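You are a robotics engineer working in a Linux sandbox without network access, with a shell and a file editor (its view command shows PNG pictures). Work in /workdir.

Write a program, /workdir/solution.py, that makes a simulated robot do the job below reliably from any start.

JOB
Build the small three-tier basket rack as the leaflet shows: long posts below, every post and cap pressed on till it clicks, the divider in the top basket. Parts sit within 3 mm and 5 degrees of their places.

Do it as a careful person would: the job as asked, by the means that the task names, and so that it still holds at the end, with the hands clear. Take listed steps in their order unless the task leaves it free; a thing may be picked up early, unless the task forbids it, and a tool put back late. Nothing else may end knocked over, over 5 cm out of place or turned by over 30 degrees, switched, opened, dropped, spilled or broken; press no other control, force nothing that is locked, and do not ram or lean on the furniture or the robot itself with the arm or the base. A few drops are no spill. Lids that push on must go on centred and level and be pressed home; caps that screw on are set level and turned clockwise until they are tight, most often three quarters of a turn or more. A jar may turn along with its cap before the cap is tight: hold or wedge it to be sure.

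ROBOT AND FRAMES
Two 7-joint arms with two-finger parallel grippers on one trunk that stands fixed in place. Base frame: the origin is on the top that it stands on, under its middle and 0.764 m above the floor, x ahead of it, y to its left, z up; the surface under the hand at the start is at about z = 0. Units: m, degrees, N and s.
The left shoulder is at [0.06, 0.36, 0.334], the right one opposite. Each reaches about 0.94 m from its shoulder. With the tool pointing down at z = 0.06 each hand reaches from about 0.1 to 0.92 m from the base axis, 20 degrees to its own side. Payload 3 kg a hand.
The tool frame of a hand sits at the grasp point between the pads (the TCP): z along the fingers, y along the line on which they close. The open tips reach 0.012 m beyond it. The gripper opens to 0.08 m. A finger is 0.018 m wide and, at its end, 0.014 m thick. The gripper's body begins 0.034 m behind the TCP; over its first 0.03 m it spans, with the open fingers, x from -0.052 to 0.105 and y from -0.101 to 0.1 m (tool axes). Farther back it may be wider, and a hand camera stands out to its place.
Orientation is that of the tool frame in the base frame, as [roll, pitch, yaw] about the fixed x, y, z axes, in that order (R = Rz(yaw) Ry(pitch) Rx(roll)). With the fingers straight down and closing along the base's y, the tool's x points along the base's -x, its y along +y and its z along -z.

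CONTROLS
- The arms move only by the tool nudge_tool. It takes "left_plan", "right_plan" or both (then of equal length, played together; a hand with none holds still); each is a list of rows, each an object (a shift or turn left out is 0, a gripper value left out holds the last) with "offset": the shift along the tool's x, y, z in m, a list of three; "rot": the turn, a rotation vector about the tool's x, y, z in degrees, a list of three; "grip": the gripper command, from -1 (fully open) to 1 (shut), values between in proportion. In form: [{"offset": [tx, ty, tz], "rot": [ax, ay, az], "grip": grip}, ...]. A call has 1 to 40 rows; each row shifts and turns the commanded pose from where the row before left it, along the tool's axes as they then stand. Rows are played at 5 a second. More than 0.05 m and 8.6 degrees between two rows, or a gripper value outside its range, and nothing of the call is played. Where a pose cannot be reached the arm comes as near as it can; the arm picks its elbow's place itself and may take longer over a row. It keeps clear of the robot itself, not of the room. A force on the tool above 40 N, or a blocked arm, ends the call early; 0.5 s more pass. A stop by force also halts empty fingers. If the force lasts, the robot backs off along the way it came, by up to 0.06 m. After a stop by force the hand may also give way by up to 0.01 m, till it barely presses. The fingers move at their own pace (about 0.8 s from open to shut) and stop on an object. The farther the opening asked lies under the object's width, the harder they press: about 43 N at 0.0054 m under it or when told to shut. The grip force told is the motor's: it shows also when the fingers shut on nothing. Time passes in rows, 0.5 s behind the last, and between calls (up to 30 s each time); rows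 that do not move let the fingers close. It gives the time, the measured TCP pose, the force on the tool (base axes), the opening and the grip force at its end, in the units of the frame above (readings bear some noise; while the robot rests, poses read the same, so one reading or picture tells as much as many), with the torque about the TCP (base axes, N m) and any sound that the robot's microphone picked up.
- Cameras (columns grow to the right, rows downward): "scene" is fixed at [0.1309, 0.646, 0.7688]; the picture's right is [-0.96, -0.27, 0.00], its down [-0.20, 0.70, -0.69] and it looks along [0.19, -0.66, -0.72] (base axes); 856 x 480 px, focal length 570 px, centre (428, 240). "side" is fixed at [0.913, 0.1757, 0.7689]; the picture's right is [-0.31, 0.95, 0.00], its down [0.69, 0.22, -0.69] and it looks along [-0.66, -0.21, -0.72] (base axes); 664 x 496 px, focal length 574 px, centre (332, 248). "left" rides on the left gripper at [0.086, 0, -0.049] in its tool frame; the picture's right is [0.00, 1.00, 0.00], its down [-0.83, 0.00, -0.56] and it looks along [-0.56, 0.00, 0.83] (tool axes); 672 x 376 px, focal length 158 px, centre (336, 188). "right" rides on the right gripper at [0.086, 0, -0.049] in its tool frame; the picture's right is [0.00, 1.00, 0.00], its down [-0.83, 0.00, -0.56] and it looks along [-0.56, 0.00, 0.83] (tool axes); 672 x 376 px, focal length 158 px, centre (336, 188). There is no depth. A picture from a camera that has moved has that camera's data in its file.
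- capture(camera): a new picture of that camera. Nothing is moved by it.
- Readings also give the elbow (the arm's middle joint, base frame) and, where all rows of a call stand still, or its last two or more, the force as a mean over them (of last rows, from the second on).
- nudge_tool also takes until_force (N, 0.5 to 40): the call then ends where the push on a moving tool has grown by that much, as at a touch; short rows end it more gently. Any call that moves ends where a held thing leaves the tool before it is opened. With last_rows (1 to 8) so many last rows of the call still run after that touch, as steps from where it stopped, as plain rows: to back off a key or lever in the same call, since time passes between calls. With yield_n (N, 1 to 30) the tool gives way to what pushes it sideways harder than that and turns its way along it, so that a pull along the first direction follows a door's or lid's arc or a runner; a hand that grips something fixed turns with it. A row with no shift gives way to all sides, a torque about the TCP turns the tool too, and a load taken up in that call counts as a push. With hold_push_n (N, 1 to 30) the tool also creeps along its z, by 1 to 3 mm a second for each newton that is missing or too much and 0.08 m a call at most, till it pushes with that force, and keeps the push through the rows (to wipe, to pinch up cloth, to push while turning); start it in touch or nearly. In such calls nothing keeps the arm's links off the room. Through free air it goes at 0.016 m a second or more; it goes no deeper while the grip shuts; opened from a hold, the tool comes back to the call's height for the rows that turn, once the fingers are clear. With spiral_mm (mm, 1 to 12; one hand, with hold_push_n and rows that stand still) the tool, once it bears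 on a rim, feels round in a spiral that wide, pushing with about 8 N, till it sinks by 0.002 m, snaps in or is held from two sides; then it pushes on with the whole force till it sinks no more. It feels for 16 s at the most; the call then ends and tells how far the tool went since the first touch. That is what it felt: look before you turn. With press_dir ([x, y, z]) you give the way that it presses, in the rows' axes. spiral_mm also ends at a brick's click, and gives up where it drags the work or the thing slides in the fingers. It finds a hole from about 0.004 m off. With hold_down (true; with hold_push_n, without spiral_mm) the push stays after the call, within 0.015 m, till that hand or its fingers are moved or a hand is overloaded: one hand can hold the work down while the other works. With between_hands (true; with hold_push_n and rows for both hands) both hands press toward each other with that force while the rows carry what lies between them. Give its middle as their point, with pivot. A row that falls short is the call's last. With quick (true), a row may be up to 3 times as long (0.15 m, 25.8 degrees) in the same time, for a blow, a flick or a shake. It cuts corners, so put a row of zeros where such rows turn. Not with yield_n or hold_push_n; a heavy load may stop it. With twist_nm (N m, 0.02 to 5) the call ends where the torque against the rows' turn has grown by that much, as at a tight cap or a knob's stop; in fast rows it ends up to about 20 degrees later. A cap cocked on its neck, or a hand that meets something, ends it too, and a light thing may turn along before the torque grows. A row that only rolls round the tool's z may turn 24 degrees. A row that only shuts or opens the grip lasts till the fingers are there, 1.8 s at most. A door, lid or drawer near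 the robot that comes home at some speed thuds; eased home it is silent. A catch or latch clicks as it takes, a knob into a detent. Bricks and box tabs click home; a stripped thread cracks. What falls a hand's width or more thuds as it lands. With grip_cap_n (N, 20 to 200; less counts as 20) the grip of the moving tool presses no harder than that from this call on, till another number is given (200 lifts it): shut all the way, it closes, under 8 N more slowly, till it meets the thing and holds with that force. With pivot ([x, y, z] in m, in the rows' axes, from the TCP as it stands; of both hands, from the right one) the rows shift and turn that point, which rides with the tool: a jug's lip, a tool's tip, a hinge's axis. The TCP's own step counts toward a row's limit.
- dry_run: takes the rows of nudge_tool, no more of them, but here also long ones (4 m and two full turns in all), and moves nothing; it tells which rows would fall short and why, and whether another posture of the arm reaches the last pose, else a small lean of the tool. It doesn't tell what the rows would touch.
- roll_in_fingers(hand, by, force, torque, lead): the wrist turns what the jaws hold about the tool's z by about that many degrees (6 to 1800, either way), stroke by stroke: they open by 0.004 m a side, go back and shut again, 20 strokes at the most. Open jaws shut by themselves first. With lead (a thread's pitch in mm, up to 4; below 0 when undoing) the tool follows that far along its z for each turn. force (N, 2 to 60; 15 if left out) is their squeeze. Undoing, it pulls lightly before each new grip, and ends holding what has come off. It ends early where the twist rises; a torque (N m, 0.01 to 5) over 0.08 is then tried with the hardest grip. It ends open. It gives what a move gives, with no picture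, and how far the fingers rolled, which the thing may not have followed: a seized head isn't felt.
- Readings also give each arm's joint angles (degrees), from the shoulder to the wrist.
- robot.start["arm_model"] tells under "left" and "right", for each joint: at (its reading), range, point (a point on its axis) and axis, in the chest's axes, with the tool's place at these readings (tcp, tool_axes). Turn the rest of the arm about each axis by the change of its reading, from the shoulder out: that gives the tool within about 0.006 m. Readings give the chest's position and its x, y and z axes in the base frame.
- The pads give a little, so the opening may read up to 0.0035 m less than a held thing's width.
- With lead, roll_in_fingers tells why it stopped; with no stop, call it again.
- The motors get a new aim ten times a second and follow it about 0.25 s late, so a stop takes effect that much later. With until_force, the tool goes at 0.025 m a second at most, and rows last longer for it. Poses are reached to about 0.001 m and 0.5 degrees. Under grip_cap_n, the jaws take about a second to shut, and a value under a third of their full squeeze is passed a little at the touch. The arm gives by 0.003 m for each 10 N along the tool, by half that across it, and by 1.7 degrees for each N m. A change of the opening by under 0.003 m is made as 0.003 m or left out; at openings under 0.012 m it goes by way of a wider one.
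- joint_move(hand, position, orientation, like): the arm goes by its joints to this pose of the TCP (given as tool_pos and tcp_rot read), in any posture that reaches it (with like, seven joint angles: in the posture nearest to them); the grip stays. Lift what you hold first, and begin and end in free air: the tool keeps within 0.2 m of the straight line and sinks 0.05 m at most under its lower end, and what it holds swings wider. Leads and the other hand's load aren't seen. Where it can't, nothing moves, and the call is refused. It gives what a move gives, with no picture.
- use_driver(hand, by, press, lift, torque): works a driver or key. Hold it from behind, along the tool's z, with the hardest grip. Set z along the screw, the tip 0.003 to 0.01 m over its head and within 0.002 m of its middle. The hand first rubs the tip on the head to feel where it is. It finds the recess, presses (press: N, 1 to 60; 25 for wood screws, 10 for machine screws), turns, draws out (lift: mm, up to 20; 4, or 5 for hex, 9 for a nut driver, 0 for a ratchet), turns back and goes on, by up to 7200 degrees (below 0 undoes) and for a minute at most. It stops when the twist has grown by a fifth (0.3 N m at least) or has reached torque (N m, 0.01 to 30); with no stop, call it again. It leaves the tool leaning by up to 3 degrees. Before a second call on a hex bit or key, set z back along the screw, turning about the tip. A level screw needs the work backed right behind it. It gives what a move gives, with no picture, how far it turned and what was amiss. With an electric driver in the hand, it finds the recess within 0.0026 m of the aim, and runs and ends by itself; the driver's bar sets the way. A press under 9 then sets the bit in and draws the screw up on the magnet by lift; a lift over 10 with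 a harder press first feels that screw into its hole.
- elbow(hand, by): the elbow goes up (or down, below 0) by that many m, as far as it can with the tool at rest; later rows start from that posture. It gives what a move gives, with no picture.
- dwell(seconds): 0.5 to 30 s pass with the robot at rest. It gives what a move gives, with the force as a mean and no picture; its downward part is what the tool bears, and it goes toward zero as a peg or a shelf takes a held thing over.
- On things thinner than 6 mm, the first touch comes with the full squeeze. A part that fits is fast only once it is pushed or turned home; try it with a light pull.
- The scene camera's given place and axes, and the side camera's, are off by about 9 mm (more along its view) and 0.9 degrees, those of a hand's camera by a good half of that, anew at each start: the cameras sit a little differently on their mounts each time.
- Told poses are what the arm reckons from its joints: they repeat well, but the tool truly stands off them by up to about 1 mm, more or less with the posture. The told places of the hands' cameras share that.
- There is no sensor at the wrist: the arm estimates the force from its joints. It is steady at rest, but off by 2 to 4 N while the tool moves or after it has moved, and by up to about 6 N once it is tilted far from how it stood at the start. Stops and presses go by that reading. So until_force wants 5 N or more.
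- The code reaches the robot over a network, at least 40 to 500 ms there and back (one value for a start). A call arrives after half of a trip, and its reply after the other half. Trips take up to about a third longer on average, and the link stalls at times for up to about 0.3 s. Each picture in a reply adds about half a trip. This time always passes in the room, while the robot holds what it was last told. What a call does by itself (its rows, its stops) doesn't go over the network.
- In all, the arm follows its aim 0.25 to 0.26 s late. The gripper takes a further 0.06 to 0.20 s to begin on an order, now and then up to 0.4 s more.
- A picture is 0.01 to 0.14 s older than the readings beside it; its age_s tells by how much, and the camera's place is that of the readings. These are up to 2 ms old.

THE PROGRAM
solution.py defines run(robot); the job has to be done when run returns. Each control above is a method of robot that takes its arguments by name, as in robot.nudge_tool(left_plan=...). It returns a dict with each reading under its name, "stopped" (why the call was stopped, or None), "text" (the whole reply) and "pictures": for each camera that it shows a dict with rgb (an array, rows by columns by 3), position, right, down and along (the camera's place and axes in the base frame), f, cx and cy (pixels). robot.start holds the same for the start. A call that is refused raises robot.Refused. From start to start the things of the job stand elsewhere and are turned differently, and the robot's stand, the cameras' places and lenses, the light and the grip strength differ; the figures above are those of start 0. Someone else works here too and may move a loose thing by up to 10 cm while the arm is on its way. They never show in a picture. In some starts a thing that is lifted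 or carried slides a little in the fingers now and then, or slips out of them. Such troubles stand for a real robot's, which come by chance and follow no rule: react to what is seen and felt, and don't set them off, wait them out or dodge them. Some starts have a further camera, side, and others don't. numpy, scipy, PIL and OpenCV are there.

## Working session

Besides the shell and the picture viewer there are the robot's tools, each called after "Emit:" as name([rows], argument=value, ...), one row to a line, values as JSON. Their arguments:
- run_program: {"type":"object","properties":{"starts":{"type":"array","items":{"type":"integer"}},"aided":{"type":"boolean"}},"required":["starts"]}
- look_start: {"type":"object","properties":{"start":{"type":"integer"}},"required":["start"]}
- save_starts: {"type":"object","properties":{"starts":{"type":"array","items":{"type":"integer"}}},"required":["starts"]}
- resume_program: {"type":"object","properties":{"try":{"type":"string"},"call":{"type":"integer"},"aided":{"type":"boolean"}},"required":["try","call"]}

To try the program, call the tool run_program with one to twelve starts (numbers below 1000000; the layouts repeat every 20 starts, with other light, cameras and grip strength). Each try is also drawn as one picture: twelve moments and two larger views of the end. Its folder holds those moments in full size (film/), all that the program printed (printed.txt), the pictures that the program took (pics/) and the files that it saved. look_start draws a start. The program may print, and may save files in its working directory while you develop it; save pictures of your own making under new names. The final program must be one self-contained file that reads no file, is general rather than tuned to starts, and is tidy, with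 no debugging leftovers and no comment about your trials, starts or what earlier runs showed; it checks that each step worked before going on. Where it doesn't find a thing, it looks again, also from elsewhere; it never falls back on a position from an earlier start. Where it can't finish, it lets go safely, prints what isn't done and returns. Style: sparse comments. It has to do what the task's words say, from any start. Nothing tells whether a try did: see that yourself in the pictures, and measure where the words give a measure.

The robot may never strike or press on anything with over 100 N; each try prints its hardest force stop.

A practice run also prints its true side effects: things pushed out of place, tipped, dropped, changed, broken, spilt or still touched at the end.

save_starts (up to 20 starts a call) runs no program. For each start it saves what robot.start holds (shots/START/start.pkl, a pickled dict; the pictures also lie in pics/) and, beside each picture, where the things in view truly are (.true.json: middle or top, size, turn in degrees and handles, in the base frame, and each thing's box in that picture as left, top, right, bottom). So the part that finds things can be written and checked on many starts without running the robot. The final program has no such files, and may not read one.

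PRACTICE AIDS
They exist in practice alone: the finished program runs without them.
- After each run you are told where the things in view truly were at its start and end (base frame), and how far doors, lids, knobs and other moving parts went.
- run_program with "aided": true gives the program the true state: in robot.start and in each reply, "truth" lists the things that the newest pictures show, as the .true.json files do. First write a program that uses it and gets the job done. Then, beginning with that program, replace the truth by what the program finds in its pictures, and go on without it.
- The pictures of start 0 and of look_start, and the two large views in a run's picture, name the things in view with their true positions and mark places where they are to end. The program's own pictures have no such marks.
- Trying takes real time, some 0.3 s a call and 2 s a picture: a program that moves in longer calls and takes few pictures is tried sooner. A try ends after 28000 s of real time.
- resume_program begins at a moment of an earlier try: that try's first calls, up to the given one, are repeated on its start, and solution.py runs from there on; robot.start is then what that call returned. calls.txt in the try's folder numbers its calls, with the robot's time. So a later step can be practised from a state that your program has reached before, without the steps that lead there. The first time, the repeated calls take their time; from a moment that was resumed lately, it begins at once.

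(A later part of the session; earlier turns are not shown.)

```bash
cd /workdir && cat src/c_find.py src/d_arm.py
```

```text
CELL = 0.002
GRID = np.stack(np.meshgrid(np.arange(0.08, 0.7, CELL), np.arange(-0.6, 0.6, CELL), [0.0], indexing='ij'), -1)[:, :, 0]
COARSE = GRID[::2, ::2]


def section(views, cells, layers, masks, doubt=0.1):
    """A map of the cells: the mean of the layers over the views that see each, the nearer counting more."""
    total, weights = 0.0, doubt
    for view, layer, mask in zip(views, layers, masks):
        pixels, local = view.project(cells)
        weight = view.read(mask, pixels) * 0.1 / (0.04 + (local ** 2).sum(-1))
        total, weights = total + weight * view.read(layer, pixels), weights + weight
    return (total / weights).astype(np.float32)


def unhidden(views, parts):
    hulls = [hull for part in parts for hull in part.hulls]
    return [view.free * view.uncovered(hulls) for view in views]


def learn_wood(camera, views):
    """Takes the commonest warm colour in front of the robot for the board's."""
    samples = []
    for view in views:
        pixels = view.project(GRID[40:220:2, 100:-100:2] + UP * BOARD_Z)[0]
        warm, red, free = (view.read(image, pixels) for image in (view.warm, view.red, view.free))
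        samples.append(np.c_[warm.ravel(), red.ravel()][((free > 0.9) & (red - warm / 2 < 0.12)).ravel()])
    samples = np.vstack(samples)
    camera.wood = np.median(samples[samples[:, 0] > np.percentile(samples[:, 0], 80) - 0.25], 0).tolist()
    for view in views:
        view.grade()


class Board:
    def __init__(self, views):
        wood = section(views, GRID + UP * BOARD_Z, [v.wood for v in views], [v.free * (1 - v.pink) for v in views])
        wood = ndimage.binary_opening(wood > 0.5)
        labels, count = ndimage.label(ndimage.binary_dilation(wood, iterations=2))
        labels *= wood
        sizes = np.bincount(labels.ravel())[1:]
        if not count or sizes.max() * CELL ** 2 < 0.04:
            raise Trouble('the board is not in sight')
        cells = GRID[labels == sizes.argmax() + 1][:, :2].astype(np.float32)
        middle, size, angle = cv2.minAreaRect(cells)
        quarters = round(angle / 90)
        self.T = pose((*middle, BOARD_Z), turn('z', angle - 90 * quarters))
        self.half = np.roll(size, quarters) / 2
        steps = np.linspace(-1, 1, 15)
        self.top = apply(self.T, [(x * self.half[0], y * self.half[1], 0) for x in steps for y in steps])
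        self.leaflet = self.behind(0.01, 25, 0)

    def margin(self, points):
        """How far the points lie inside its edges."""
        return (self.half - abs(apply(inverse(self.T), points)[..., :2])).min(-1)

    def behind(self, gap, slope, skew):
        """A plane that leans back from beyond the far edge; its x axis points away from the robot."""
        return self.T @ pose((self.half[0] + gap, 0, -BOARD_Z), turn('z', skew) @ turn('y', slope))

    def find_leaflet(self, views, masks):
        """Its plane is the one on which the views agree about the printed pictures."""
        sheet = np.stack(np.meshgrid(0.0, np.arange(-0.2, 0.2, 0.003), np.arange(0.02, 0.24, 0.003)), -1)[:, 0]

        def discord(setting):
            pixels = [v.project(apply(self.behind(*setting), sheet))[0] for v in views]
            seen = np.array([View.read(mask, p) for mask, p in zip(masks, pixels)])
            pink = np.array([View.read(v.pink, p) for v, p in zip(views, pixels)]) * seen
            return 1 - (pink * (pink.sum(0) - pink)).sum() / ((pink ** 2 * (seen.sum(0) - seen)).sum() + 1e-6)

        rough = min(product(np.arange(0.0, 0.08, 0.008), range(15, 41, 5), [0]), key=discord)
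        simplex = rough + np.vstack([np.zeros(3), np.diag([0.006, 3, 2])])
        best = optimize.minimize(discord, rough, method='Nelder-Mead',
                                 options={'initial_simplex': simplex, 'xatol': 0.1, 'fatol': 1e-3})
        if best.fun < 0.3:
            self.leaflet = self.behind(*best.x)

    def ground(self, points):
        """The height of the board or the table under the points."""
        return np.where(self.margin(points) > -0.002, BOARD_Z, 0.0)

    def headroom(self, points):
        """Distances from the ground, and from the leaflet and whatever may stand behind and beside the board."""
        x, y, z = np.moveaxis(apply(inverse(self.T), points), -1, 0)
        clutter = np.maximum(np.minimum(self.half[0] - x, self.half[1] - abs(y)) + 0.045, z - 0.06)
        ends = (self.half[1] + 0.1 - abs(y)) * 0.87 + z * 0.5
        around = np.minimum.reduce([clutter, ends, -apply(inverse(self.leaflet), points)[..., 0]])
        return points[..., 2] - self.ground(points), np.maximum(around, z - 0.36)


def basket_spots(views, z):
    """Poses at which a pink rim seems to lie at height z, the likeliest first."""
    pink = section(views, COARSE + UP * z, [v.solid_pink for v in views], [v.free for v in views])
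    offsets = np.stack(np.meshgrid(*[np.arange(-36, 37) * 2 * CELL] * 2, indexing='ij'), -1)
    yaws, scores = np.arange(0, 180, 3), []
    for yaw in yaws:
        outside = (abs(offsets @ turn('z', yaw)[:2, :2]) - RIM).max(-1)
        rim, around = (outside < 0) & (outside > -0.02), (outside > 0.002) & (outside < 0.018)
        scores.append(cv2.filter2D(pink ** 2, -1, rim / rim.sum() - around / around.sum()))
    best, which, spots = np.max(scores, 0), np.argmax(scores, 0), []
    while best.max() > 0.3 and len(spots) < 6:
        cell = np.unravel_index(best.argmax(), best.shape)
        spots.append(pose(COARSE[cell] + UP * z, turn('z', yaws[which[cell]])))
        best[np.linalg.norm(COARSE - COARSE[cell], axis=-1) < 0.12] = 0
    return spots


def standing(kind, T):
    """A basket that stands level on the board, about at that pose."""
    return Part(kind, pose((*T[:2, 3], BOARD_Z + SHAPES[kind].height), turn('z', heading(T))))


def resting(*parts):
    """A body for parts that lie on a level top: free to slide, and to turn unless that changes nothing."""
    spin = 0.01 if parts[0].kind in ROUND and lean(parts[0].T) < 5 else 5
    return Body(parts, (5, 5, 0.5, 0.01, 0.01, spin))


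def nearest(views, point, count):
    sees = [v for v in views if v.read(v.free, v.project(np.array([[point]]))[0])[0, 0] > 0.9]
    return sorted(sees, key=lambda v: np.linalg.norm(v.T[:3, 3] - point))[:count]


def white_spots(views, board, hidden_by):
    """Round and slim white patches just over the board: (place, heading, slim)."""
    masks = [mask * (1 - v.pink) * cv2.erode(1 - v.uncovered([board.top]), np.ones((7, 7)))
             for v, mask in zip(views, unhidden(views, hidden_by))]
    white = section(views, GRID + UP * (BOARD_Z + 0.008), [v.white for v in views], masks)
    offsets = np.stack(np.meshgrid(*[np.arange(-24, 25) * CELL] * 2, indexing='ij'), -1)

    def contrast(core, around):
        return cv2.filter2D(white, -1, core / core.sum() - around / around.sum())

    radius, yaws = np.linalg.norm(offsets, axis=-1), np.arange(0, 180, 7.5)
    blobs = contrast(radius < 0.007, (radius > 0.012) & (radius < 0.02))[None]
    bars = [abs(offsets @ turn('z', yaw)[:2, :2]).transpose(2, 0, 1) for yaw in yaws]
    bars = np.array([contrast((u < 0.045) & (v < 0.004), (u < 0.045) & (v > 0.011) & (v < 0.018)) for u, v in bars])
    spots = []
    for scores, least, spacing in ((blobs, 0.18, 7), (bars, 0.25, 21)):
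        best = scores.max(0)
        for i, j in zip(*np.nonzero((best == ndimage.maximum_filter(best, spacing)) & (best > least))):
            spots.append((GRID[i, j] + UP * BOARD_Z, yaws[scores[:, i, j].argmax()], scores is bars))
    return spots


def overlap(a, b):
    """Whether two parts would take up much of the same room."""
    gaps = cKDTree(apply(a.T, a.shape.skin)).query(apply(b.T, b.shape.skin))[0]
    return (gaps < 0.005).mean() > 0.3


def adrift(part):
    """A body for a part that may lie in any way."""
    return Body([part], (5, 5, 5, 8, 8, 0.01 if part.kind in ROUND else 8), pose(part.middle, part.T[:3, :3]))


def merit(part, body, views, scene, reaches):
    """Fits the part, and tells by how much the views bear it out; below 0 if they do not."""
    close = nearest(views, part.middle, 8)
    fit([body(part)], close, scene, reaches)
    seen, expected = support([part], close, scene)
    return seen - 0.42 * (expected + 10)


def find_standing(views, board, scene, wanted):
    """Tries each wanted kind upright at each white spot, and keeps what the views bear out best."""
    found, wanted = [], [kind for kind in wanted if kind != 'basket']
    spots = white_spots(views, board, [p for p in scene if not p.shape.pink]) if wanted else []
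    tried = [Part(kind, pose(spot, turn('z', yaw))) for spot, yaw, slim in spots
             for kind in sorted(set(wanted)) if slim == (kind == 'divider')]
    for rating, part in sorted(((merit(p, resting, views, scene, (4, 2)), p) for p in tried), key=lambda r: -r[0]):
        if rating > 0 and part.kind in wanted and not any(overlap(other, part) for other in found):
            found.append(part)
            wanted.remove(part.kind)
    return found


def unexplained(views, board, scene, pink):
    """Rates the space over the board by how well the views bear out a further part of that colour in each cell."""
    if pink:
        layers, masks = [4 * v.solid_pink - 3 for v in views], unhidden(views, scene)
    else:
        backdrop = [board.top] + [hull for p in scene if p.shape.pink for hull in p.hulls]
        layers = [v.white - 3 * v.wood - 0.5 * v.pink for v in views]
        masks = [mask * cv2.erode(1 - v.uncovered(backdrop, 0), np.ones((5, 5)))
                 for v, mask in zip(views, unhidden(views, [p for p in scene if not p.shape.pink]))]
    layers = [cv2.dilate(layer, np.ones((3, 3))) for layer in layers]
    heights = np.arange(0, 0.33, 2 * CELL)
    space = np.stack([section(views, COARSE + UP * z, layers, masks, 2.0) for z in heights], -1)
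    for basket in [p for p in scene if pink and p.shape.pink]:
        space[basket.covers(COARSE)[..., None] & (heights < basket.span[1] - 0.005)] -= 0.5
    return np.where(board.margin(COARSE)[..., None] > -0.08, space, -1)


def likely_poses(kind, space, most_lean):
    """Distinct poses at which the part would fill well rated cells, found by climbing from many random ones."""
    rng, cells = np.random.default_rng(0), np.argwhere(space > 0.7 * max(space.max(), 0.3))
    if not len(cells):
        return []
    middle = Part(kind, np.eye(4)).middle
    probes = rng.permutation(SHAPES[kind].skin)[:80] - middle
    probes -= np.clip(probes, -0.002, 0.002)

    def rate(places, turns):
        points = places[:, None] + probes @ turns.transpose(0, 2, 1) - COARSE[0, 0]
        rating = ndimage.map_coordinates(space, points.transpose(2, 0, 1) / (2 * CELL), order=1, cval=-1).mean(1)
        return rating - (turns[:, 2, 2] < np.cos(np.radians(most_lean)))

    turns = Rotation.from_euler('zyz', rng.random((20000, 3)) * (360, most_lean, 360), degrees=True).as_matrix()
    places = COARSE[0, 0] + rng.choice(cells, len(turns)) * 2 * CELL - (turns @ rng.choice(probes, len(turns))[..., None])[..., 0]
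    rating = rate(places, turns)
    for step in np.geomspace(1, 0.05, 150):
        best = np.argsort(-rating)[:400]
        places, turns, rating = places[best], turns[best], rating[best]
        moved = places + rng.normal(size=places.shape) * 0.008 * step
        turned = Rotation.from_rotvec(rng.normal(size=places.shape) * 0.15 * step).as_matrix() @ turns
        new = rate(moved, turned)
        better = new > rating
        places[better], turns[better], rating[better] = moved[better], turned[better], new[better]
    poses = []
    for i in np.argsort(-rating):
        T = pose(places[i] - turns[i] @ middle, turns[i])
        if rating[i] > 0.03 and len(poses) < 6 and all(apart(kind, T, other) > 0.015 for other in poses):
            poses.append(T)
    return poses


def apart(kind, A, B):
    """How far a part's corners lie from each other in the two poses, its symmetries aside."""
    corners = np.outer([0, LENGTH[kind]], UP) if kind in ROUND else SHAPES[kind].vertices
    return min(np.linalg.norm(apply(A @ pose(rotation=turn('z', yaw)), corners) - apply(B, corners), axis=1).max()
               for yaw in (0, 180))


def find_fallen(views, board, scene, wanted):
    """Finds wanted parts in whatever way they lie."""
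    found, wanted = [], list(wanted)
    for pink in (True, False):
        while kinds := sorted({kind for kind in wanted if (kind == 'basket') == pink}):
            known = scene + found
            space = unexplained(views, board, known, pink)
            tried = [Part(kind, T) for kind in kinds for most_lean in ((12, 30, 60, 100) if pink else [180])
                     for T in likely_poses(kind, space, most_lean)]
            tried += [Part(p.kind, p.T @ pose(UP * (LENGTH[p.kind] - SPIGOT), turn('x', 180)))
                      for p in tried if 'post' in p.kind]
            rated = [(merit(p, adrift, views, known, (8, 8, 5, 3, 2) if pink else (5, 3, 2)), p) for p in tried]
            rated = [(rating, p) for rating, p in rated
                     if rating > 0 and p.span[0] > board.ground(p.middle) - 0.006 and not any(overlap(q, p) for q in known)]
            if not rated:
                break
            found.append(max(rated, key=lambda r: r[0])[1])
            wanted.remove(found[-1].kind)
    return found


def hole(cap, view):
    """How plainly the view shows the hole in a cap's foot; below 0 if it should and does not."""
    if unit(cap.T[:3, 3] - view.T[:3, 3]) @ cap.T[:3, 2] < 0.3:
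        return 0.0
    pixels = view.project(apply(cap.T, [[(0, 0, 0)] + lathe([(0.0075, 0)], sides=8)]))[0]
    light = np.log(view.read(view.rgb, pixels)[0].mean(1) + 10)
    return np.clip(np.median(light[1:]) - light[0], 0, 0.6) - 0.2


def right_way_up(cap, views, scene):
    """A cap looks much the same standing, lying and resting on its dome, so all are tried."""
    ways = [np.eye(3), turn('y', 180)] + [turn('z', yaw) @ turn('y', tilt) for tilt in (90, 135) for yaw in range(0, 360, 45)]
    tried = [Part('cap', pose(cap.middle - axes[:, 2] * LENGTH['cap'] / 2, axes)) for axes in ways]
    others = [p for p in scene if p is not cap]
    ratings = np.array([merit(p, adrift, views, others, (3, 2)) for p in tried])
    ratings += [12 * sum(hole(p, view) for view in views) for p in tried]
    ratings[0] *= 1.1
    cap.T = tried[ratings.argmax()].T


def bed(part, views, scene):
    """Sets a part onto the board, the table or a basket's floor, and squares it if it lies about so."""
    axis = part.T[:3, 2 if part.kind in ROUND else abs(part.T[2, :3]).argmax()]
    square = unit(axis * (1, 1, 0)) if part.kind in ROUND and lean(part.T) > 45 else UP * np.sign(axis[2])
    swing = Rotation.align_vectors([square], [axis])[0].as_matrix()
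    level = Part(part.kind, pose(part.middle, swing) @ pose(-part.middle) @ part.T)
    floors = [BOARD_Z, 0.0] + [p.span[0] + FLOOR for p in scene if p is not part and p.covers(part.middle)]
    for T in (raised(way.T, z - way.span[0]) for way in (level, part) for z in floors):
        if apart(part.kind, T, part.T) < 0.0035:
            part.T = T
            return fit([resting(part)], nearest(views, part.middle, 8), scene, (3, 2))

class Arm:
    def __init__(self, link, name):
        self.link, self.name = link, name
        self.side = 1 if name == 'left' else -1
        self.camera = Camera()
        start = link.reply
        model = start['arm_model'][name]
        chest = pose(start['chest position'], np.array(start['chest axes']).T)
        self.zero, self.range = np.array(model['at']), np.array(model['range'])
        # The robot stops short of a straight elbow.
        self.range[3, 0] = 24
        self.points, self.axes = apply(chest, model['point']), unit(np.array(model['axis']) @ chest[:3, :3].T)
        self.tip = chest @ pose(model['tcp'], np.array(model['tool_axes']).T)
        self.bias = np.zeros(3)
        self.aim = self.T

    def reading(self, key):
        return self.link.reply[f'{self.name}_{key}']

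    @property
    def T(self):
        return pose(self.bias + self.reading('tool_pos'), turn('xyz', self.reading('tcp_rot')))

    @property
    def joints(self):
        return np.array(self.reading('joint angles'))

    @property
    def opening(self):
        return self.reading('gripper_width')

    @property
    def push(self):
        return self.reading('ft_force')[2]

    def forward(self, q):
        """Joint points, joint axes and tool poses for many postures at once."""
        R, p = np.tile(np.eye(3), (len(q), 1, 1)), np.zeros((len(q), 3))
        points, axes = [], []
        for point, axis, angle in zip(self.points, self.axes, np.radians(q - self.zero).T):
            points.append(R @ point + p)
            axes.append(R @ axis)
            R = R @ Rotation.from_rotvec(angle[:, None] * axis).as_matrix()
            p = points[-1] - R @ point
        return np.stack(points, 1), np.stack(axes, 1), R @ self.tip[:3, 3] + p, R @ self.tip[:3, :3]

    def solve(self, poses, seed=None):
        """Elbow-up postures for many tool poses, the joints' points and axes, and the room (degrees) to the stops."""
        poses = np.asarray(poses)
        q = np.tile([0.0, -10.0, 0.0, 135.0, 0.0, 55.0, 0.0], (len(poses), 1))
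        outward = poses[:, :3, 3] - 0.2 * poses[:, :3, 2] - self.points[0]
        bearing = np.degrees(np.arctan2(outward[:, 1], outward[:, 0]))
        q[:, 0], q[:, 2] = -self.side * 0.75 * bearing, -self.side * 0.25 * bearing
        yaw = np.degrees(np.arctan2(-poses[:, 0, 1], poses[:, 1, 1]))
        middle = self.range[6].mean()
        q[:, 6] = (self.side * (yaw - bearing) - middle + 180) % 360 - 180 + middle
        if seed is not None:
            q[:] = seed
        for _ in range(12):
            points, axes, p, R = self.forward(q)
            error = np.c_[poses[:, :3, 3] - p,
                          0.3 * Rotation.from_matrix(poses[:, :3, :3] @ R.transpose(0, 2, 1)).as_rotvec()]
            J = np.concatenate([np.cross(axes, p[:, None] - points), 0.3 * axes], 2)
            step = J @ np.linalg.solve(J.transpose(0, 2, 1) @ J + 1e-4 * np.eye(6), error[..., None])
            q += np.clip(np.degrees(step[..., 0]), -20, 20)
        room = np.minimum(q - self.range[:, 0], self.range[:, 1] - q).min(1)
        return q, points, axes, np.where(np.linalg.norm(error, axis=1) < 0.002, room, -90.0)

    def balls(self, joints, axes):
        """The middles of balls that cover the wrist and the forearm, whose end juts out to the inner side."""
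        wrist, back, inward = joints[:, 4], joints[:, 3] - joints[:, 4], -self.side * axes[:, 5]
        heel = joints[:, 6] + axes[:, 6] * ((wrist - joints[:, 6]) * axes[:, 6]).sum(1, keepdims=True)
        forearm = [(0, 0), (0, 0.04), (0, 0.08), (0.18, 0.065), (0.18, 0.02), (0.36, 0.035), (0.55, 0), (0.75, 0), (1, 0)]
        return np.stack([wrist + back * s + inward * d for s, d in forearm]
                        + [(wrist + heel) / 2, heel, (heel + joints[:, 6]) / 2, joints[:, 6]], 1)

    def skin(self, T):
        """Points on the hand, the wrist and the forearm, with the tool at T."""
        ball = np.array(lathe([(0.06 * np.cos(a), 0.06 * np.sin(a)) for a in np.linspace(-1.3, 1.3, 7)], sides=14))
        hand = np.vstack([Solid(box(*b), 0.01).edges[:, 0] for b in HAND + finger_boxes(self.opening)])
        return np.vstack([apply(T, hand)] + [ball + middle for middle in self.balls(*self.solve([T])[1:3])[0]])

    def between(self, A, B):
        """Tool poses from A to B, turning about the vertical the way that the wrist allows."""
        twist = Rotation.from_matrix(B[:3, :3] @ A[:3, :3].T).as_quat()
        yaw = (np.degrees(2 * np.arctan2(twist[2], twist[3])) + 180) % 360 - 180
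        if abs(yaw) > 20:
            q = self.solve([A, B])[0]
            wanted = self.side * (q[1] - q[0]) @ np.array([-1, 0, -1, 0, 0, 0, 1])
            yaw += 360 * round((wanted - yaw) / 360)
        rest = Rotation.from_matrix(turn('z', -yaw) @ B[:3, :3] @ A[:3, :3].T).as_rotvec()
        shift = B[:3, 3] - A[:3, 3]
        n = int(max(np.linalg.norm(shift) / 0.035, (abs(yaw) + np.degrees(np.linalg.norm(rest))) / 8)) + 1
        return [pose(A[:3, 3] + shift * s, turn('z', yaw * s) @ Rotation.from_rotvec(rest * s).as_matrix() @ A[:3, :3])
                for s in np.arange(1, n + 1) / n]

    def rows(self, poses):
        rows = []
        for A, B in zip([self.aim] + poses, poses):
            step = inverse(A) @ B
            rows.append({'offset': step[:3, 3].tolist(),
                         'rot': Rotation.from_matrix(step[:3, :3]).as_rotvec(degrees=True).tolist()})
        return rows

    def play(self, poses, opening=None, **options):
        """Runs through the poses; False where the arm was stopped."""
        start = self.aim
        for i in range(0, len(poses), 40):
            rows = self.rows(poses[i:i + 40])
            if opening is not None:
                rows[0]['grip'] = float(np.clip(1 - opening / 0.04, -1, 1))
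            reply = self.link.call('nudge_tool', **{f'{self.name}_plan': rows}, **options)
            self.aim = poses[i:i + 40][-1]
            if 'leant on' in reply['text'] and poses[-1][2, 3] <= start[2, 3]:
                self.aim = self.T
                raise Trouble(f'the {self.name} arm touched something')
            if reply['stopped']:
                self.aim = self.T
                return False
        return True

    def line(self, goal, step=0.035, **options):
        error = difference(goal, self.aim)
        n = int(max(np.linalg.norm(error[:3]) / step, np.degrees(np.linalg.norm(error[3:])) / 8)) + 1
        return self.play([displaced(self.aim, error * s) for s in np.arange(1, n + 1) / n], **options)

    def move(self, goal, **options):
        """Moves straight through free air, and goes back if it cannot get there."""
        start = self.T
        for _ in range(2):
            if not self.play(self.between(self.aim, goal) + [goal], **options):
                raise Trouble(f'{self.name} arm: {self.link.reply["stopped"]}')
            error = difference(goal, self.T)
            miss = max(np.linalg.norm(error[:3]), 0.15 * np.linalg.norm(error[3:]))
            if miss > 0.003:
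                self.aim = self.T
            if miss < 0.003 or miss < 0.015 and self.line(goal):
                return
            self.take_posture(self.solve([self.T])[0][0])
        self.play(self.between(self.aim, start))
        self.aim = self.T
        raise Trouble(f'the {self.name} arm falls short')

    def cross(self, goal, **options):
        """A long move, in stages; the elbow wanders on the way and is brought back after each."""
        poses = self.between(self.aim, goal)
        changes = abs(np.diff(self.solve([self.aim] + poses)[0][:, :6], axis=0)).max(1)
        effort = np.cumsum(np.clip(changes / 40, 1 / 14, 0.5))
        for end in np.linspace(0, effort[-1], int(effort[-1]) + 2)[1:]:
            self.move(poses[np.searchsorted(effort, end)], **options)
            self.take_posture(self.solve([self.T])[0][0])

    def take_posture(self, joints):
        """Swings the elbow to where the plans expect it, if the robot finds a way there."""
        if abs(joints - self.joints).max() > 8:
            try:
                reply = self.link.call('joint_move', hand=self.name, position=list(self.reading('tool_pos')),
                                       orientation=list(self.reading('tcp_rot')), like=list(map(float, joints)))
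            except self.link.robot.Refused:
                return
            self.aim = self.T
            if reply['stopped']:
                raise Trouble(f'{self.name} arm: {reply["stopped"]}')

    def settle(self, goal, within):
        """Steers to the goal, making up for the joints' friction."""
        free = self.push
        for gain in (1.0, 1.0, 0.8, 0.6, 0.8, 0.6, 0.8):
            error = difference(goal, self.T)
            if np.linalg.norm(error * (1, 1, 0.4, 0.05, 0.05, 0.05)) < within:
                break
            if not self.line(displaced(self.aim, error * gain), step=0.015) or self.push > free + 8:
                raise Trouble(f'the {self.name} hand met something')

    def sink(self, depth, force, step=0.004):
        """Goes straight down till it meets that force; False if it does."""
        return self.line(raised(self.aim, -depth), step=step, until_force=force)

    def descend(self, z):
        """Goes straight down to that height; False if something is in the way, felt twice."""
        return self.sink(self.aim[2, 3] - z, 9) or self.sink(self.aim[2, 3] - z, 6, step=0.002)

    def rise(self, height, step=0.012):
        goal = raised(self.aim, height)
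        if not any(self.line(goal, step=step) for _ in range(3)):
            raise Trouble(f'the {self.name} hand is caught')

    def ease(self):
        """Takes the push off without leaving the spot."""
        self.line(displaced(self.aim, difference(self.T, self.aim) * 0.9), step=0.02)

    def press(self, most, travel):
        """Pushes straight down, harder and harder, till there is a click; False if none comes."""
        start, clicks = self.T, self.link.clicks
        while self.link.clicks == clicks and self.push < most and self.T[2, 3] > start[2, 3] - travel:
            # The arm gives sideways under load, which would tip the rack.
            steady = displaced(self.aim, difference(start, self.T) * (1, 1, 0, 1, 1, 1))
            if not self.line(raised(steady, -0.0014 if self.push < most - 8 else -0.0008)):
                break
        return self.link.clicks > clicks

    def grip(self, opening, most=200):
        return self.play([self.aim], opening, grip_cap_n=most)

    def look(self):
        """Takes a picture, and from then on reckons the tool's place as the camera does."""
        view = View(self.link.robot.capture(camera=self.name)['pictures'][self.name], self.camera, self.opening)
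        change = view.tool[:3, 3] - self.T[:3, 3]
        self.bias, self.aim = self.bias + change, shifted(self.aim, change)
        return view


class Link:
    """The robot, its latest readings, and the clicks it has heard."""

    def __init__(self, robot):
        self.robot, self.reply, self.clicks = robot, robot.start, 0

    def call(self, control, **arguments):
        self.reply = getattr(self.robot, control)(**arguments)
        self.clicks += any(line.startswith('heard') and ('snap' in line or 'click' in line)
                           for line in self.reply['text'].splitlines())
        return self.reply
```

```bash
cd /workdir && sed -n 1,290p src/e_plan.py
```

```text
OPENING = {'long post': 0.032, 'short post': 0.032, 'cap': 0.027, 'basket': 0.038, 'footed basket': 0.038, 'divider': 0.016}
PITCHES = (-25, -12, 0, 15, 30, 45)
EASY, TIGHT, LYING = 2.3, 3.0, 3.0
OVER_LOOSE = 0.125

Grasp = namedtuple('Grasp', 'T opening drawback')
Move = namedtuple('Move', 'cost grasp arm part spot slides', defaults=[None, False])


def cheapest(moves):
    return min((m for m in moves if np.isfinite(m.cost)), key=lambda m: m.cost, default=None)


def places():
    """The leaflet's steps: each kind with its places, as seen from the footed basket."""
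    steps, z = [], 0.0
    for post in ('long post', 'short post'):
        steps.append((post, [pose((*c, z)) for c in CORNERS]))
        z += LENGTH[post] - SPIGOT + BOSS
        steps.append(('basket', [pose((0, 0, z))]))
    steps.append(('cap', [pose((*c, z)) for c in CORNERS]))
    return steps + [('divider', [pose((0, 0, z - BASKET_HEIGHT + FLOOR), turn('z', 90))])]


def spins(kind):
    """The turns about its own axis that leave a part as it was."""
    return [pose(rotation=turn('z', yaw)) for yaw in range(0, 360, 10 if kind in ROUND else 180)]


def grasps(part, light=False):
    """Tool poses in the part's axes, each with its drawback. Light ones serve only to put it elsewhere."""
    if part.fallen:
        return fallen_grasps(part, light) if part.kind in ROUND else edge_grasps(part)
    kind, pitches = part.kind, (0, -10, 10, -20, 20, -30, 30, -45, 45, -60, 60)
    if part.shape.pink:
        # The pads take a wall under the rim's lip; the middle of the long walls bears the divider's guides.
        walls = [(0, -0.025, 0.061), (0, 0.025, 0.061), (90, 0, 0.0933)]
        found = [(pose(rotation=turn('z', side)) @ pose((x, y, 0), turn('x', -WALL_SLOPE))
                  @ pose(UP * -(0.0163 + abs(pitch) / 6000), pointing(yaw, pitch)), abs(pitch) / 10 + side / 200)
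                 for (side, x, y), yaw, pitch in product(walls, (0, 180), (0, 15, -8, 30))]
    elif kind == 'divider':
        found = [(pose((x, 0, 0.052 - abs(x) / 2.5), pointing(0, pitch)), abs(x) * 30 + abs(pitch) / 30)
                 for x in (0, -0.03, 0.03) for pitch in range(-40, 41, 5) if x * pitch < 0.4]
    elif kind == 'cap':
        ways = product((0.0025, 0.006, 0.009), pitches[:7], (0, -12, 12)) if light else product([0.0025], pitches, [0])
        found = [(pose((0, 0, tips + overreach(pitch)), pointing(0, pitch, roll)),
                  abs(pitch) / 20 + abs(roll) / 8 + (tips - 0.0025) * 100) for tips, pitch, roll in ways]
    else:
        found = [(pose((0, 0, LENGTH[kind] - 0.028), pointing(0, pitch)), abs(pitch) / 20) for pitch in pitches]
    return [Grasp(T, OPENING[kind], drawback) for T, drawback in found]


def stations(part):
    """Points on the axis of a post's or cap's thick part."""
    heights = (0.010, 0.015) if part.kind == 'cap' else np.linspace(0.01, LENGTH[part.kind] - SPIGOT - 0.003, 4)
    return apply(part.T, np.outer(heights, UP))


def fallen_grasps(part, light):
    """Grasps from above on a post or cap that lies; the best let it be stood up, or passed to the other hand."""
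    radius, ahead = RADIUS[part.kind], np.degrees(np.arctan2(part.T[1, 2], part.T[0, 2]))
    skews = range(0, 180, 15) if part.kind == 'cap' else (0, -20, 20, -40, 40, -55, 55)
    depths, found = [(0.0015, 0), (radius - 0.0025, 0), (radius - 0.0025, -9), (radius - 0.0025, 9)], []
    for station, (tips, roll), skew, side, pitch in product(stations(part), depths, skews, (0, 180), PITCHES):
        z = max(station[2] - radius, part.span[0]) + tips + overreach(pitch)
        T = inverse(part.T) @ pose((*station[:2], z), pointing(ahead + skew + side, pitch, roll))
        skin, held = apply(inverse(T), part.shape.skin), held_as(part.kind, T)
        tilt, square = lean(rest(part.kind, held)), abs(T[2, 1]) < (0.3 if part.kind == 'cap' else 0.65)
        stands, passes = square and tilt < 45, square and top_is_free(part.kind, held)
        sets = square and held[2, 2] < 0.3 and apply(held, TIPS)[:, 2].min() > 0.0012
        if (light or sets or stands or passes) and gap_to_boxes(skin, HAND) > 0.002:
            half = abs(skin[abs(skin[:, 0]) < 0.011, 1]).max()
            drawback = abs(T[2, 1]) + (tips - 0.0015) * 100 + abs(roll) / 30
            if stands:
                drawback += tilt / 50
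            elif passes:
                drawback += 0.7 + 0.7 * (held[2, 0] > 0 and held[2, 2] < 0.15)
            else:
                drawback += LYING + tilt / 50 + 0.6 * held[2, 2] + 5 * held[2, 3] + 0.4 * (held[2, 0] < 0) + (not sets)
            found.append(Grasp(T, np.ceil(half / 0.002 + 2.2) * 0.004, drawback))
    return found


def edge_grasps(divider):
    """Pinches on the top and bottom edges of a divider that lies flat."""
    face = pose(UP * DIVIDER_HEIGHT / 2, turn('x', -90 * np.sign(divider.T[2, 1])))
    return [Grasp(face @ pose((x, 0, overreach(pitch) - 0.0002), pointing(yaw, pitch)), DIVIDER_HEIGHT + 0.012, abs(pitch) / 6)
            for x, yaw, pitch in product((-0.039, 0.039), (0, 180), (0, -8, 8))]


def top_is_free(kind, grasp):
    """Whether a post or the divider so held leaves room for the other hand."""
    if kind == 'divider':
        return abs(grasp[2, 1]) > 0.9
    return 'post' in kind and grasp[2, 3] < LENGTH[kind] - 0.066 and grasp[2, 2] > (-0.05 if grasp[2, 0] > 0 else -0.27)


def touches(part, offset=0.0):
    """Ways to set the shut fingertips flat on a part that lies."""
    crests = [(*(p + offset)[:2], part.span[1] + 0.012) for p in stations(part)]
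    return [Grasp(inverse(part.T) @ pose(crest, pointing(yaw)), 0.0, 20 * np.linalg.norm((crest - part.middle)[:2]))
            for crest, yaw in product(crests, range(0, 360, 15))]


def overreach(pitch):
    """How far the fingers of a leaning tool reach below its middle."""
    return 0.012 * np.cos(np.radians(pitch)) + 0.009 * abs(np.sin(np.radians(pitch)))


def rest(kind, grasp):
    """How a part so held is turned when it is put down: as nearly upright as the hand allows, or else lying."""
    if kind not in ROUND:
        return np.eye(4)
    # A cap that is let go a little tilted rights itself, and it can rest on any part of its dome.
    tilts = np.array([0, 10, 20, 30, *range(90, 181, 10)] if kind == 'cap' else [0, 90])
    axis = grasp[:3, 0 if abs(grasp[2, 1]) > 0.75 else 1] * (1, 1, 0)
    turns = Rotation.from_rotvec(np.outer(np.c_[tilts, -tilts], unit(axis)), degrees=True).as_matrix()
    ups = turns[:, 2].T
    tips, hand, own = ((points @ ups).min(0) for points in (apply(grasp, TIPS), apply(grasp, HAND_CORNERS), SHAPES[kind].vertices))
    room = np.minimum.reduce([tips - own - 0.001, hand - own - 0.004, -0.4 - grasp[:3, 2] @ ups])
    return pose(rotation=turns[np.minimum(room, 0).argmax()])


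def settled(part, T):
    """The part as it will rest when it is let go at that pose."""
    return Part(part.kind, pose((*T[:2, 3], BOARD_Z)) if part.kind in ROUND and lean(T) < 45 else T)


def centred(kind, hold, grasp):
    """Where the shutting jaws bring a part that lies so in the tool's axes."""
    if kind in ROUND:
        axis = hold[:3, 2]
        touched = hold[:3, 3] - axis * (axis @ (hold[:3, 3] - UP * 0.004))
        swing = Rotation.align_vectors([axis * ((0, 1, 0) if kind == 'cap' and abs(axis[1]) > 0.75 else (1, 0, 1))], [axis])[0]
    else:
        touched, swing = (hold @ grasp)[:3, 3], Rotation.align_vectors([(0, 1, 0)], [(hold @ grasp)[:3, 1]])[0]
    return pose(touched * (1, 0, 1), swing.as_matrix()) @ pose(-touched) @ hold


def held_as(kind, grasp):
    return inverse(centred(kind, inverse(grasp), grasp))


def gap_to_boxes(points, boxes):
    low, high = np.array(boxes).transpose(1, 0, 2)[:, :, None]
    outside = np.maximum(np.maximum(low - points, points - high), 0)
    return np.sqrt((outside ** 2).sum(2).min(initial=1.0))


def pinch(gap, least, ample):
    """0 with ample room, 1 with the least that will do, inf with less."""
    return np.where(gap < least, np.inf, np.clip((ample - gap) / (ample - least), 0, 1) ** 2)


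def column(y):
    """Points round an arm's foot and shoulder, as far out as the other hand has to stay."""
    foot = lathe([(0.09, z) for z in np.arange(0.01, 0.24, 0.02)], sides=40)
    shoulder = np.array(lathe([(0.1, z) for z in np.arange(0.25, 0.46, 0.02)], sides=48)) * (1, 1.4, 1)
    return np.vstack([foot, shoulder]) + (0.06, y, 0)


COLUMNS = np.vstack([column(0.36), column(-0.36)])


class Room:
    """What an arm has to keep clear of: the parts, the board, what stands round it, and poses that have failed."""

    def __init__(self, board, parts, more=(), shunned=()):
        self.board, self.shunned = board, shunned
        points = np.vstack([apply(p.T, p.shape.skin) for p in parts] + [board.top[:1], *more])
        self.tree, self.points = cKDTree(points), np.vstack([points, COLUMNS[COLUMNS[:, 0] > 0.06]])

    def roofs(self, part):
        """What share of the part meets something if it is lifted straight up."""
        lifted = apply(part.T, part.shape.skin) + np.arange(0.016, 0.2, 0.004)[:, None, None] * UP
        return (self.tree.query(lifted, distance_upper_bound=0.003)[0] < 0.003).any(0).mean()

    def swing_strain(self, part, poses):
        """Inf for the tool poses whose shutting jaws would swing a lying post into or under something."""
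        if not (part.fallen and 'post' in part.kind):
            return 0.0
        foot, axis = part.T[:3, 3], part.T[:3, 2]
        swings = -poses[:, :3, 1] * (poses[:, :3, 1] @ axis)[:, None]
        heights = np.linspace(0, LENGTH[part.kind], 14)
        levers = heights - ((poses[:, :3, 3] - foot) @ axis)[:, None]
        swept = [foot + np.outer(heights, axis) + levers[..., None] * swings[:, None] * done + UP * lift
                 for done, lift in [(0.6, 0), *product([1.2], np.arange(0, 0.08, 0.01))]]
        gaps = self.tree.query(swept, distance_upper_bound=0.02)[0].min((0, 2)) - RADIUS[part.kind]
        return np.where((np.linalg.norm(swings, axis=1) > 0.2) & (gaps < 0.003), np.inf, 0.0)

    def wrist_gap(self, balls):
        gaps = self.tree.query(balls, distance_upper_bound=0.12)[0]
        return np.minimum(gaps, self.board.headroom(balls)[1]).min(1) - 0.054

    def arm_strain(self, arm, poses, spare=0.0, seed=None):
        q, joints, axes, room = arm.solve(poses, seed)
        gap = self.wrist_gap(arm.balls(joints, axes)) - 2 * spare
        # A wrist close over the shoulder, or an upper arm twisted far, has the arm swing wildly.
        wrist = joints[:, 4]
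        stance = pinch(np.linalg.norm((wrist - joints[:, 0])[:, :2], axis=1), 0.09, 0.14) + pinch(-abs(q[:, 2]), -75, -40)
        # The robot keeps the wrist well away from its trunk and its other shoulder.
        stance += pinch(wrist[:, 0] + np.maximum(arm.side * wrist[:, 1] - 0.08, 0), 0.17, 0.21)
        return pinch(room, 4, 30) + 2 * pinch(gap, 0.008, 0.045) + stance + ((q[:, 6] - arm.range[6].mean()) / 250) ** 2

    def hand_strain(self, poses, opening, load=None, spare=0.0):
        pieces = [(finger_boxes(opening), 0.001, 0.012), (HAND, 0.003, 0.02)] + ([([load], 0.0, 0.01)] if load else [])
        cost = np.zeros(len(poses))
        for boxes, least, ample in pieces:
            corners = np.vstack([box(*b) for b in boxes]) @ poses[:, :3, :3].transpose(0, 2, 1) + poses[:, None, :3, 3]
            height, around = self.board.headroom(corners)
            cost += pinch(height.min(1) - spare, least, 2 * least + 1e-4) + pinch(around.min(1) - spare, least, ample)
        for i in np.flatnonzero(np.isfinite(cost)):
            local = apply(inverse(poses[i]), self.points)
            for boxes, least, ample in pieces:
                low, high = np.min(boxes, (0, 1)) - ample - spare, np.max(boxes, (0, 1)) + ample + spare
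                near = local[((local > low) & (local < high)).all(1)]
                cost[i] += pinch(gap_to_boxes(near, boxes) - spare, least, ample)
        return cost

    def strain(self, arm, poses, opening, load=None, spare=0.0):
        """How tight each tool pose is, for room and for reach; inf where it will not do."""
        poses = np.asarray(poses)
        cost = self.hand_strain(poses, opening, load, spare)
        open_ = np.isfinite(cost)
        if open_.any():
            cost[open_] += self.arm_strain(arm, poses[open_], spare)
        return cost

    def easiest(self, arm, poses, opening, extra=0.0, spare=0.0):
        """The easiest of the poses that the tool can come straight down to: (strain, index)."""
        poses = np.asarray(poses)
        extra = np.zeros(len(poses)) + extra
        for T in self.shunned:
            near = np.linalg.norm(poses[:, :3, 3] - T[:3, 3], axis=1) < 0.02
            extra += 1.5 * (near & ((poses[:, :3, :3] * T[:3, :3]).sum((1, 2)) > 2.75))
        cost, checked = self.strain(arm, poses, opening, spare=spare) + extra, set()
        while np.isfinite(cost.min()) and cost.argmin() not in checked:
            i = cost.argmin()
            shaft = [raised(poses[i], h) for h in np.arange(0, max(0.28 - poses[i][2, 3], 0.05), 0.02)]
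            cost[i] = self.strain(arm, shaft, opening, spare=spare).max() + extra[i]
            checked.add(i)
        return cost.min(), cost.argmin()


class World:
    """What is known of the parts, and the moves that this allows."""

    def __init__(self, arms):
        self.arms, self.board = arms, None
        self.rack, self.loose, self.to_do, self.shunned, self.holders = [], [], places(), [], []

    @property
    def parts(self):
        return self.rack + self.loose

    def missing(self):
        return list((Counter(KIT) - Counter(p.kind for p in self.parts)).elements())

    def group(self, part):
        return self.rack if part in self.rack else [part]

    def note_holders(self):
        """The posts and the divider come on little holders, which stay on the board."""
        for part in self.loose:
            if 'post' in part.kind or part.kind == 'divider':
                skin = part.shape.skin
                self.holders.append(apply(part.T, skin[skin[:, 2] < 0.004]) + UP * 0.006)

    def clearance(self):
        """The height above which nothing can be that has been moved or has fallen."""
        return max(p.span[1] for p in self.rack) + 0.1 if self.rack and 'basket' in self.missing() else OVER_LOOSE

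    def room(self, without=None, steps=0, more=()):
        """The room as it is, or as it will be so many steps on."""
        built = [Part(kind, self.rack[0].T @ T) for kind, Ts in self.to_do[:steps] for T in Ts if kind != 'cap']
        kinds = [kind for kind, _ in self.to_do]
        gone = set(kinds[:steps]) - set(kinds[steps:])
        parts = [p for p in self.parts if p is not without and p.kind not in gone]
        return Room(self.board, built + parts, [*more, *self.holders], self.shunned)

    @staticmethod
    def take(room, arm, part, choices):
        """The easiest of these grasps, in any spin."""
        turns, moves = [np.eye(4)] if part.fallen else spins(part.kind), [Move(np.inf, None, arm, part)]
        for opening in sorted({g.opening for g in choices}):
            turned = [g._replace(T=spin @ g.T) for g in choices if g.opening == opening for spin in turns]
            poses = np.array([part.T @ g.T for g in turned])
            cost, i = room.easiest(arm, poses, opening, np.array([g.drawback for g in turned]) + room.swing_strain(part, poses))
            moves.append(Move(cost, turned[i], arm, part))
```

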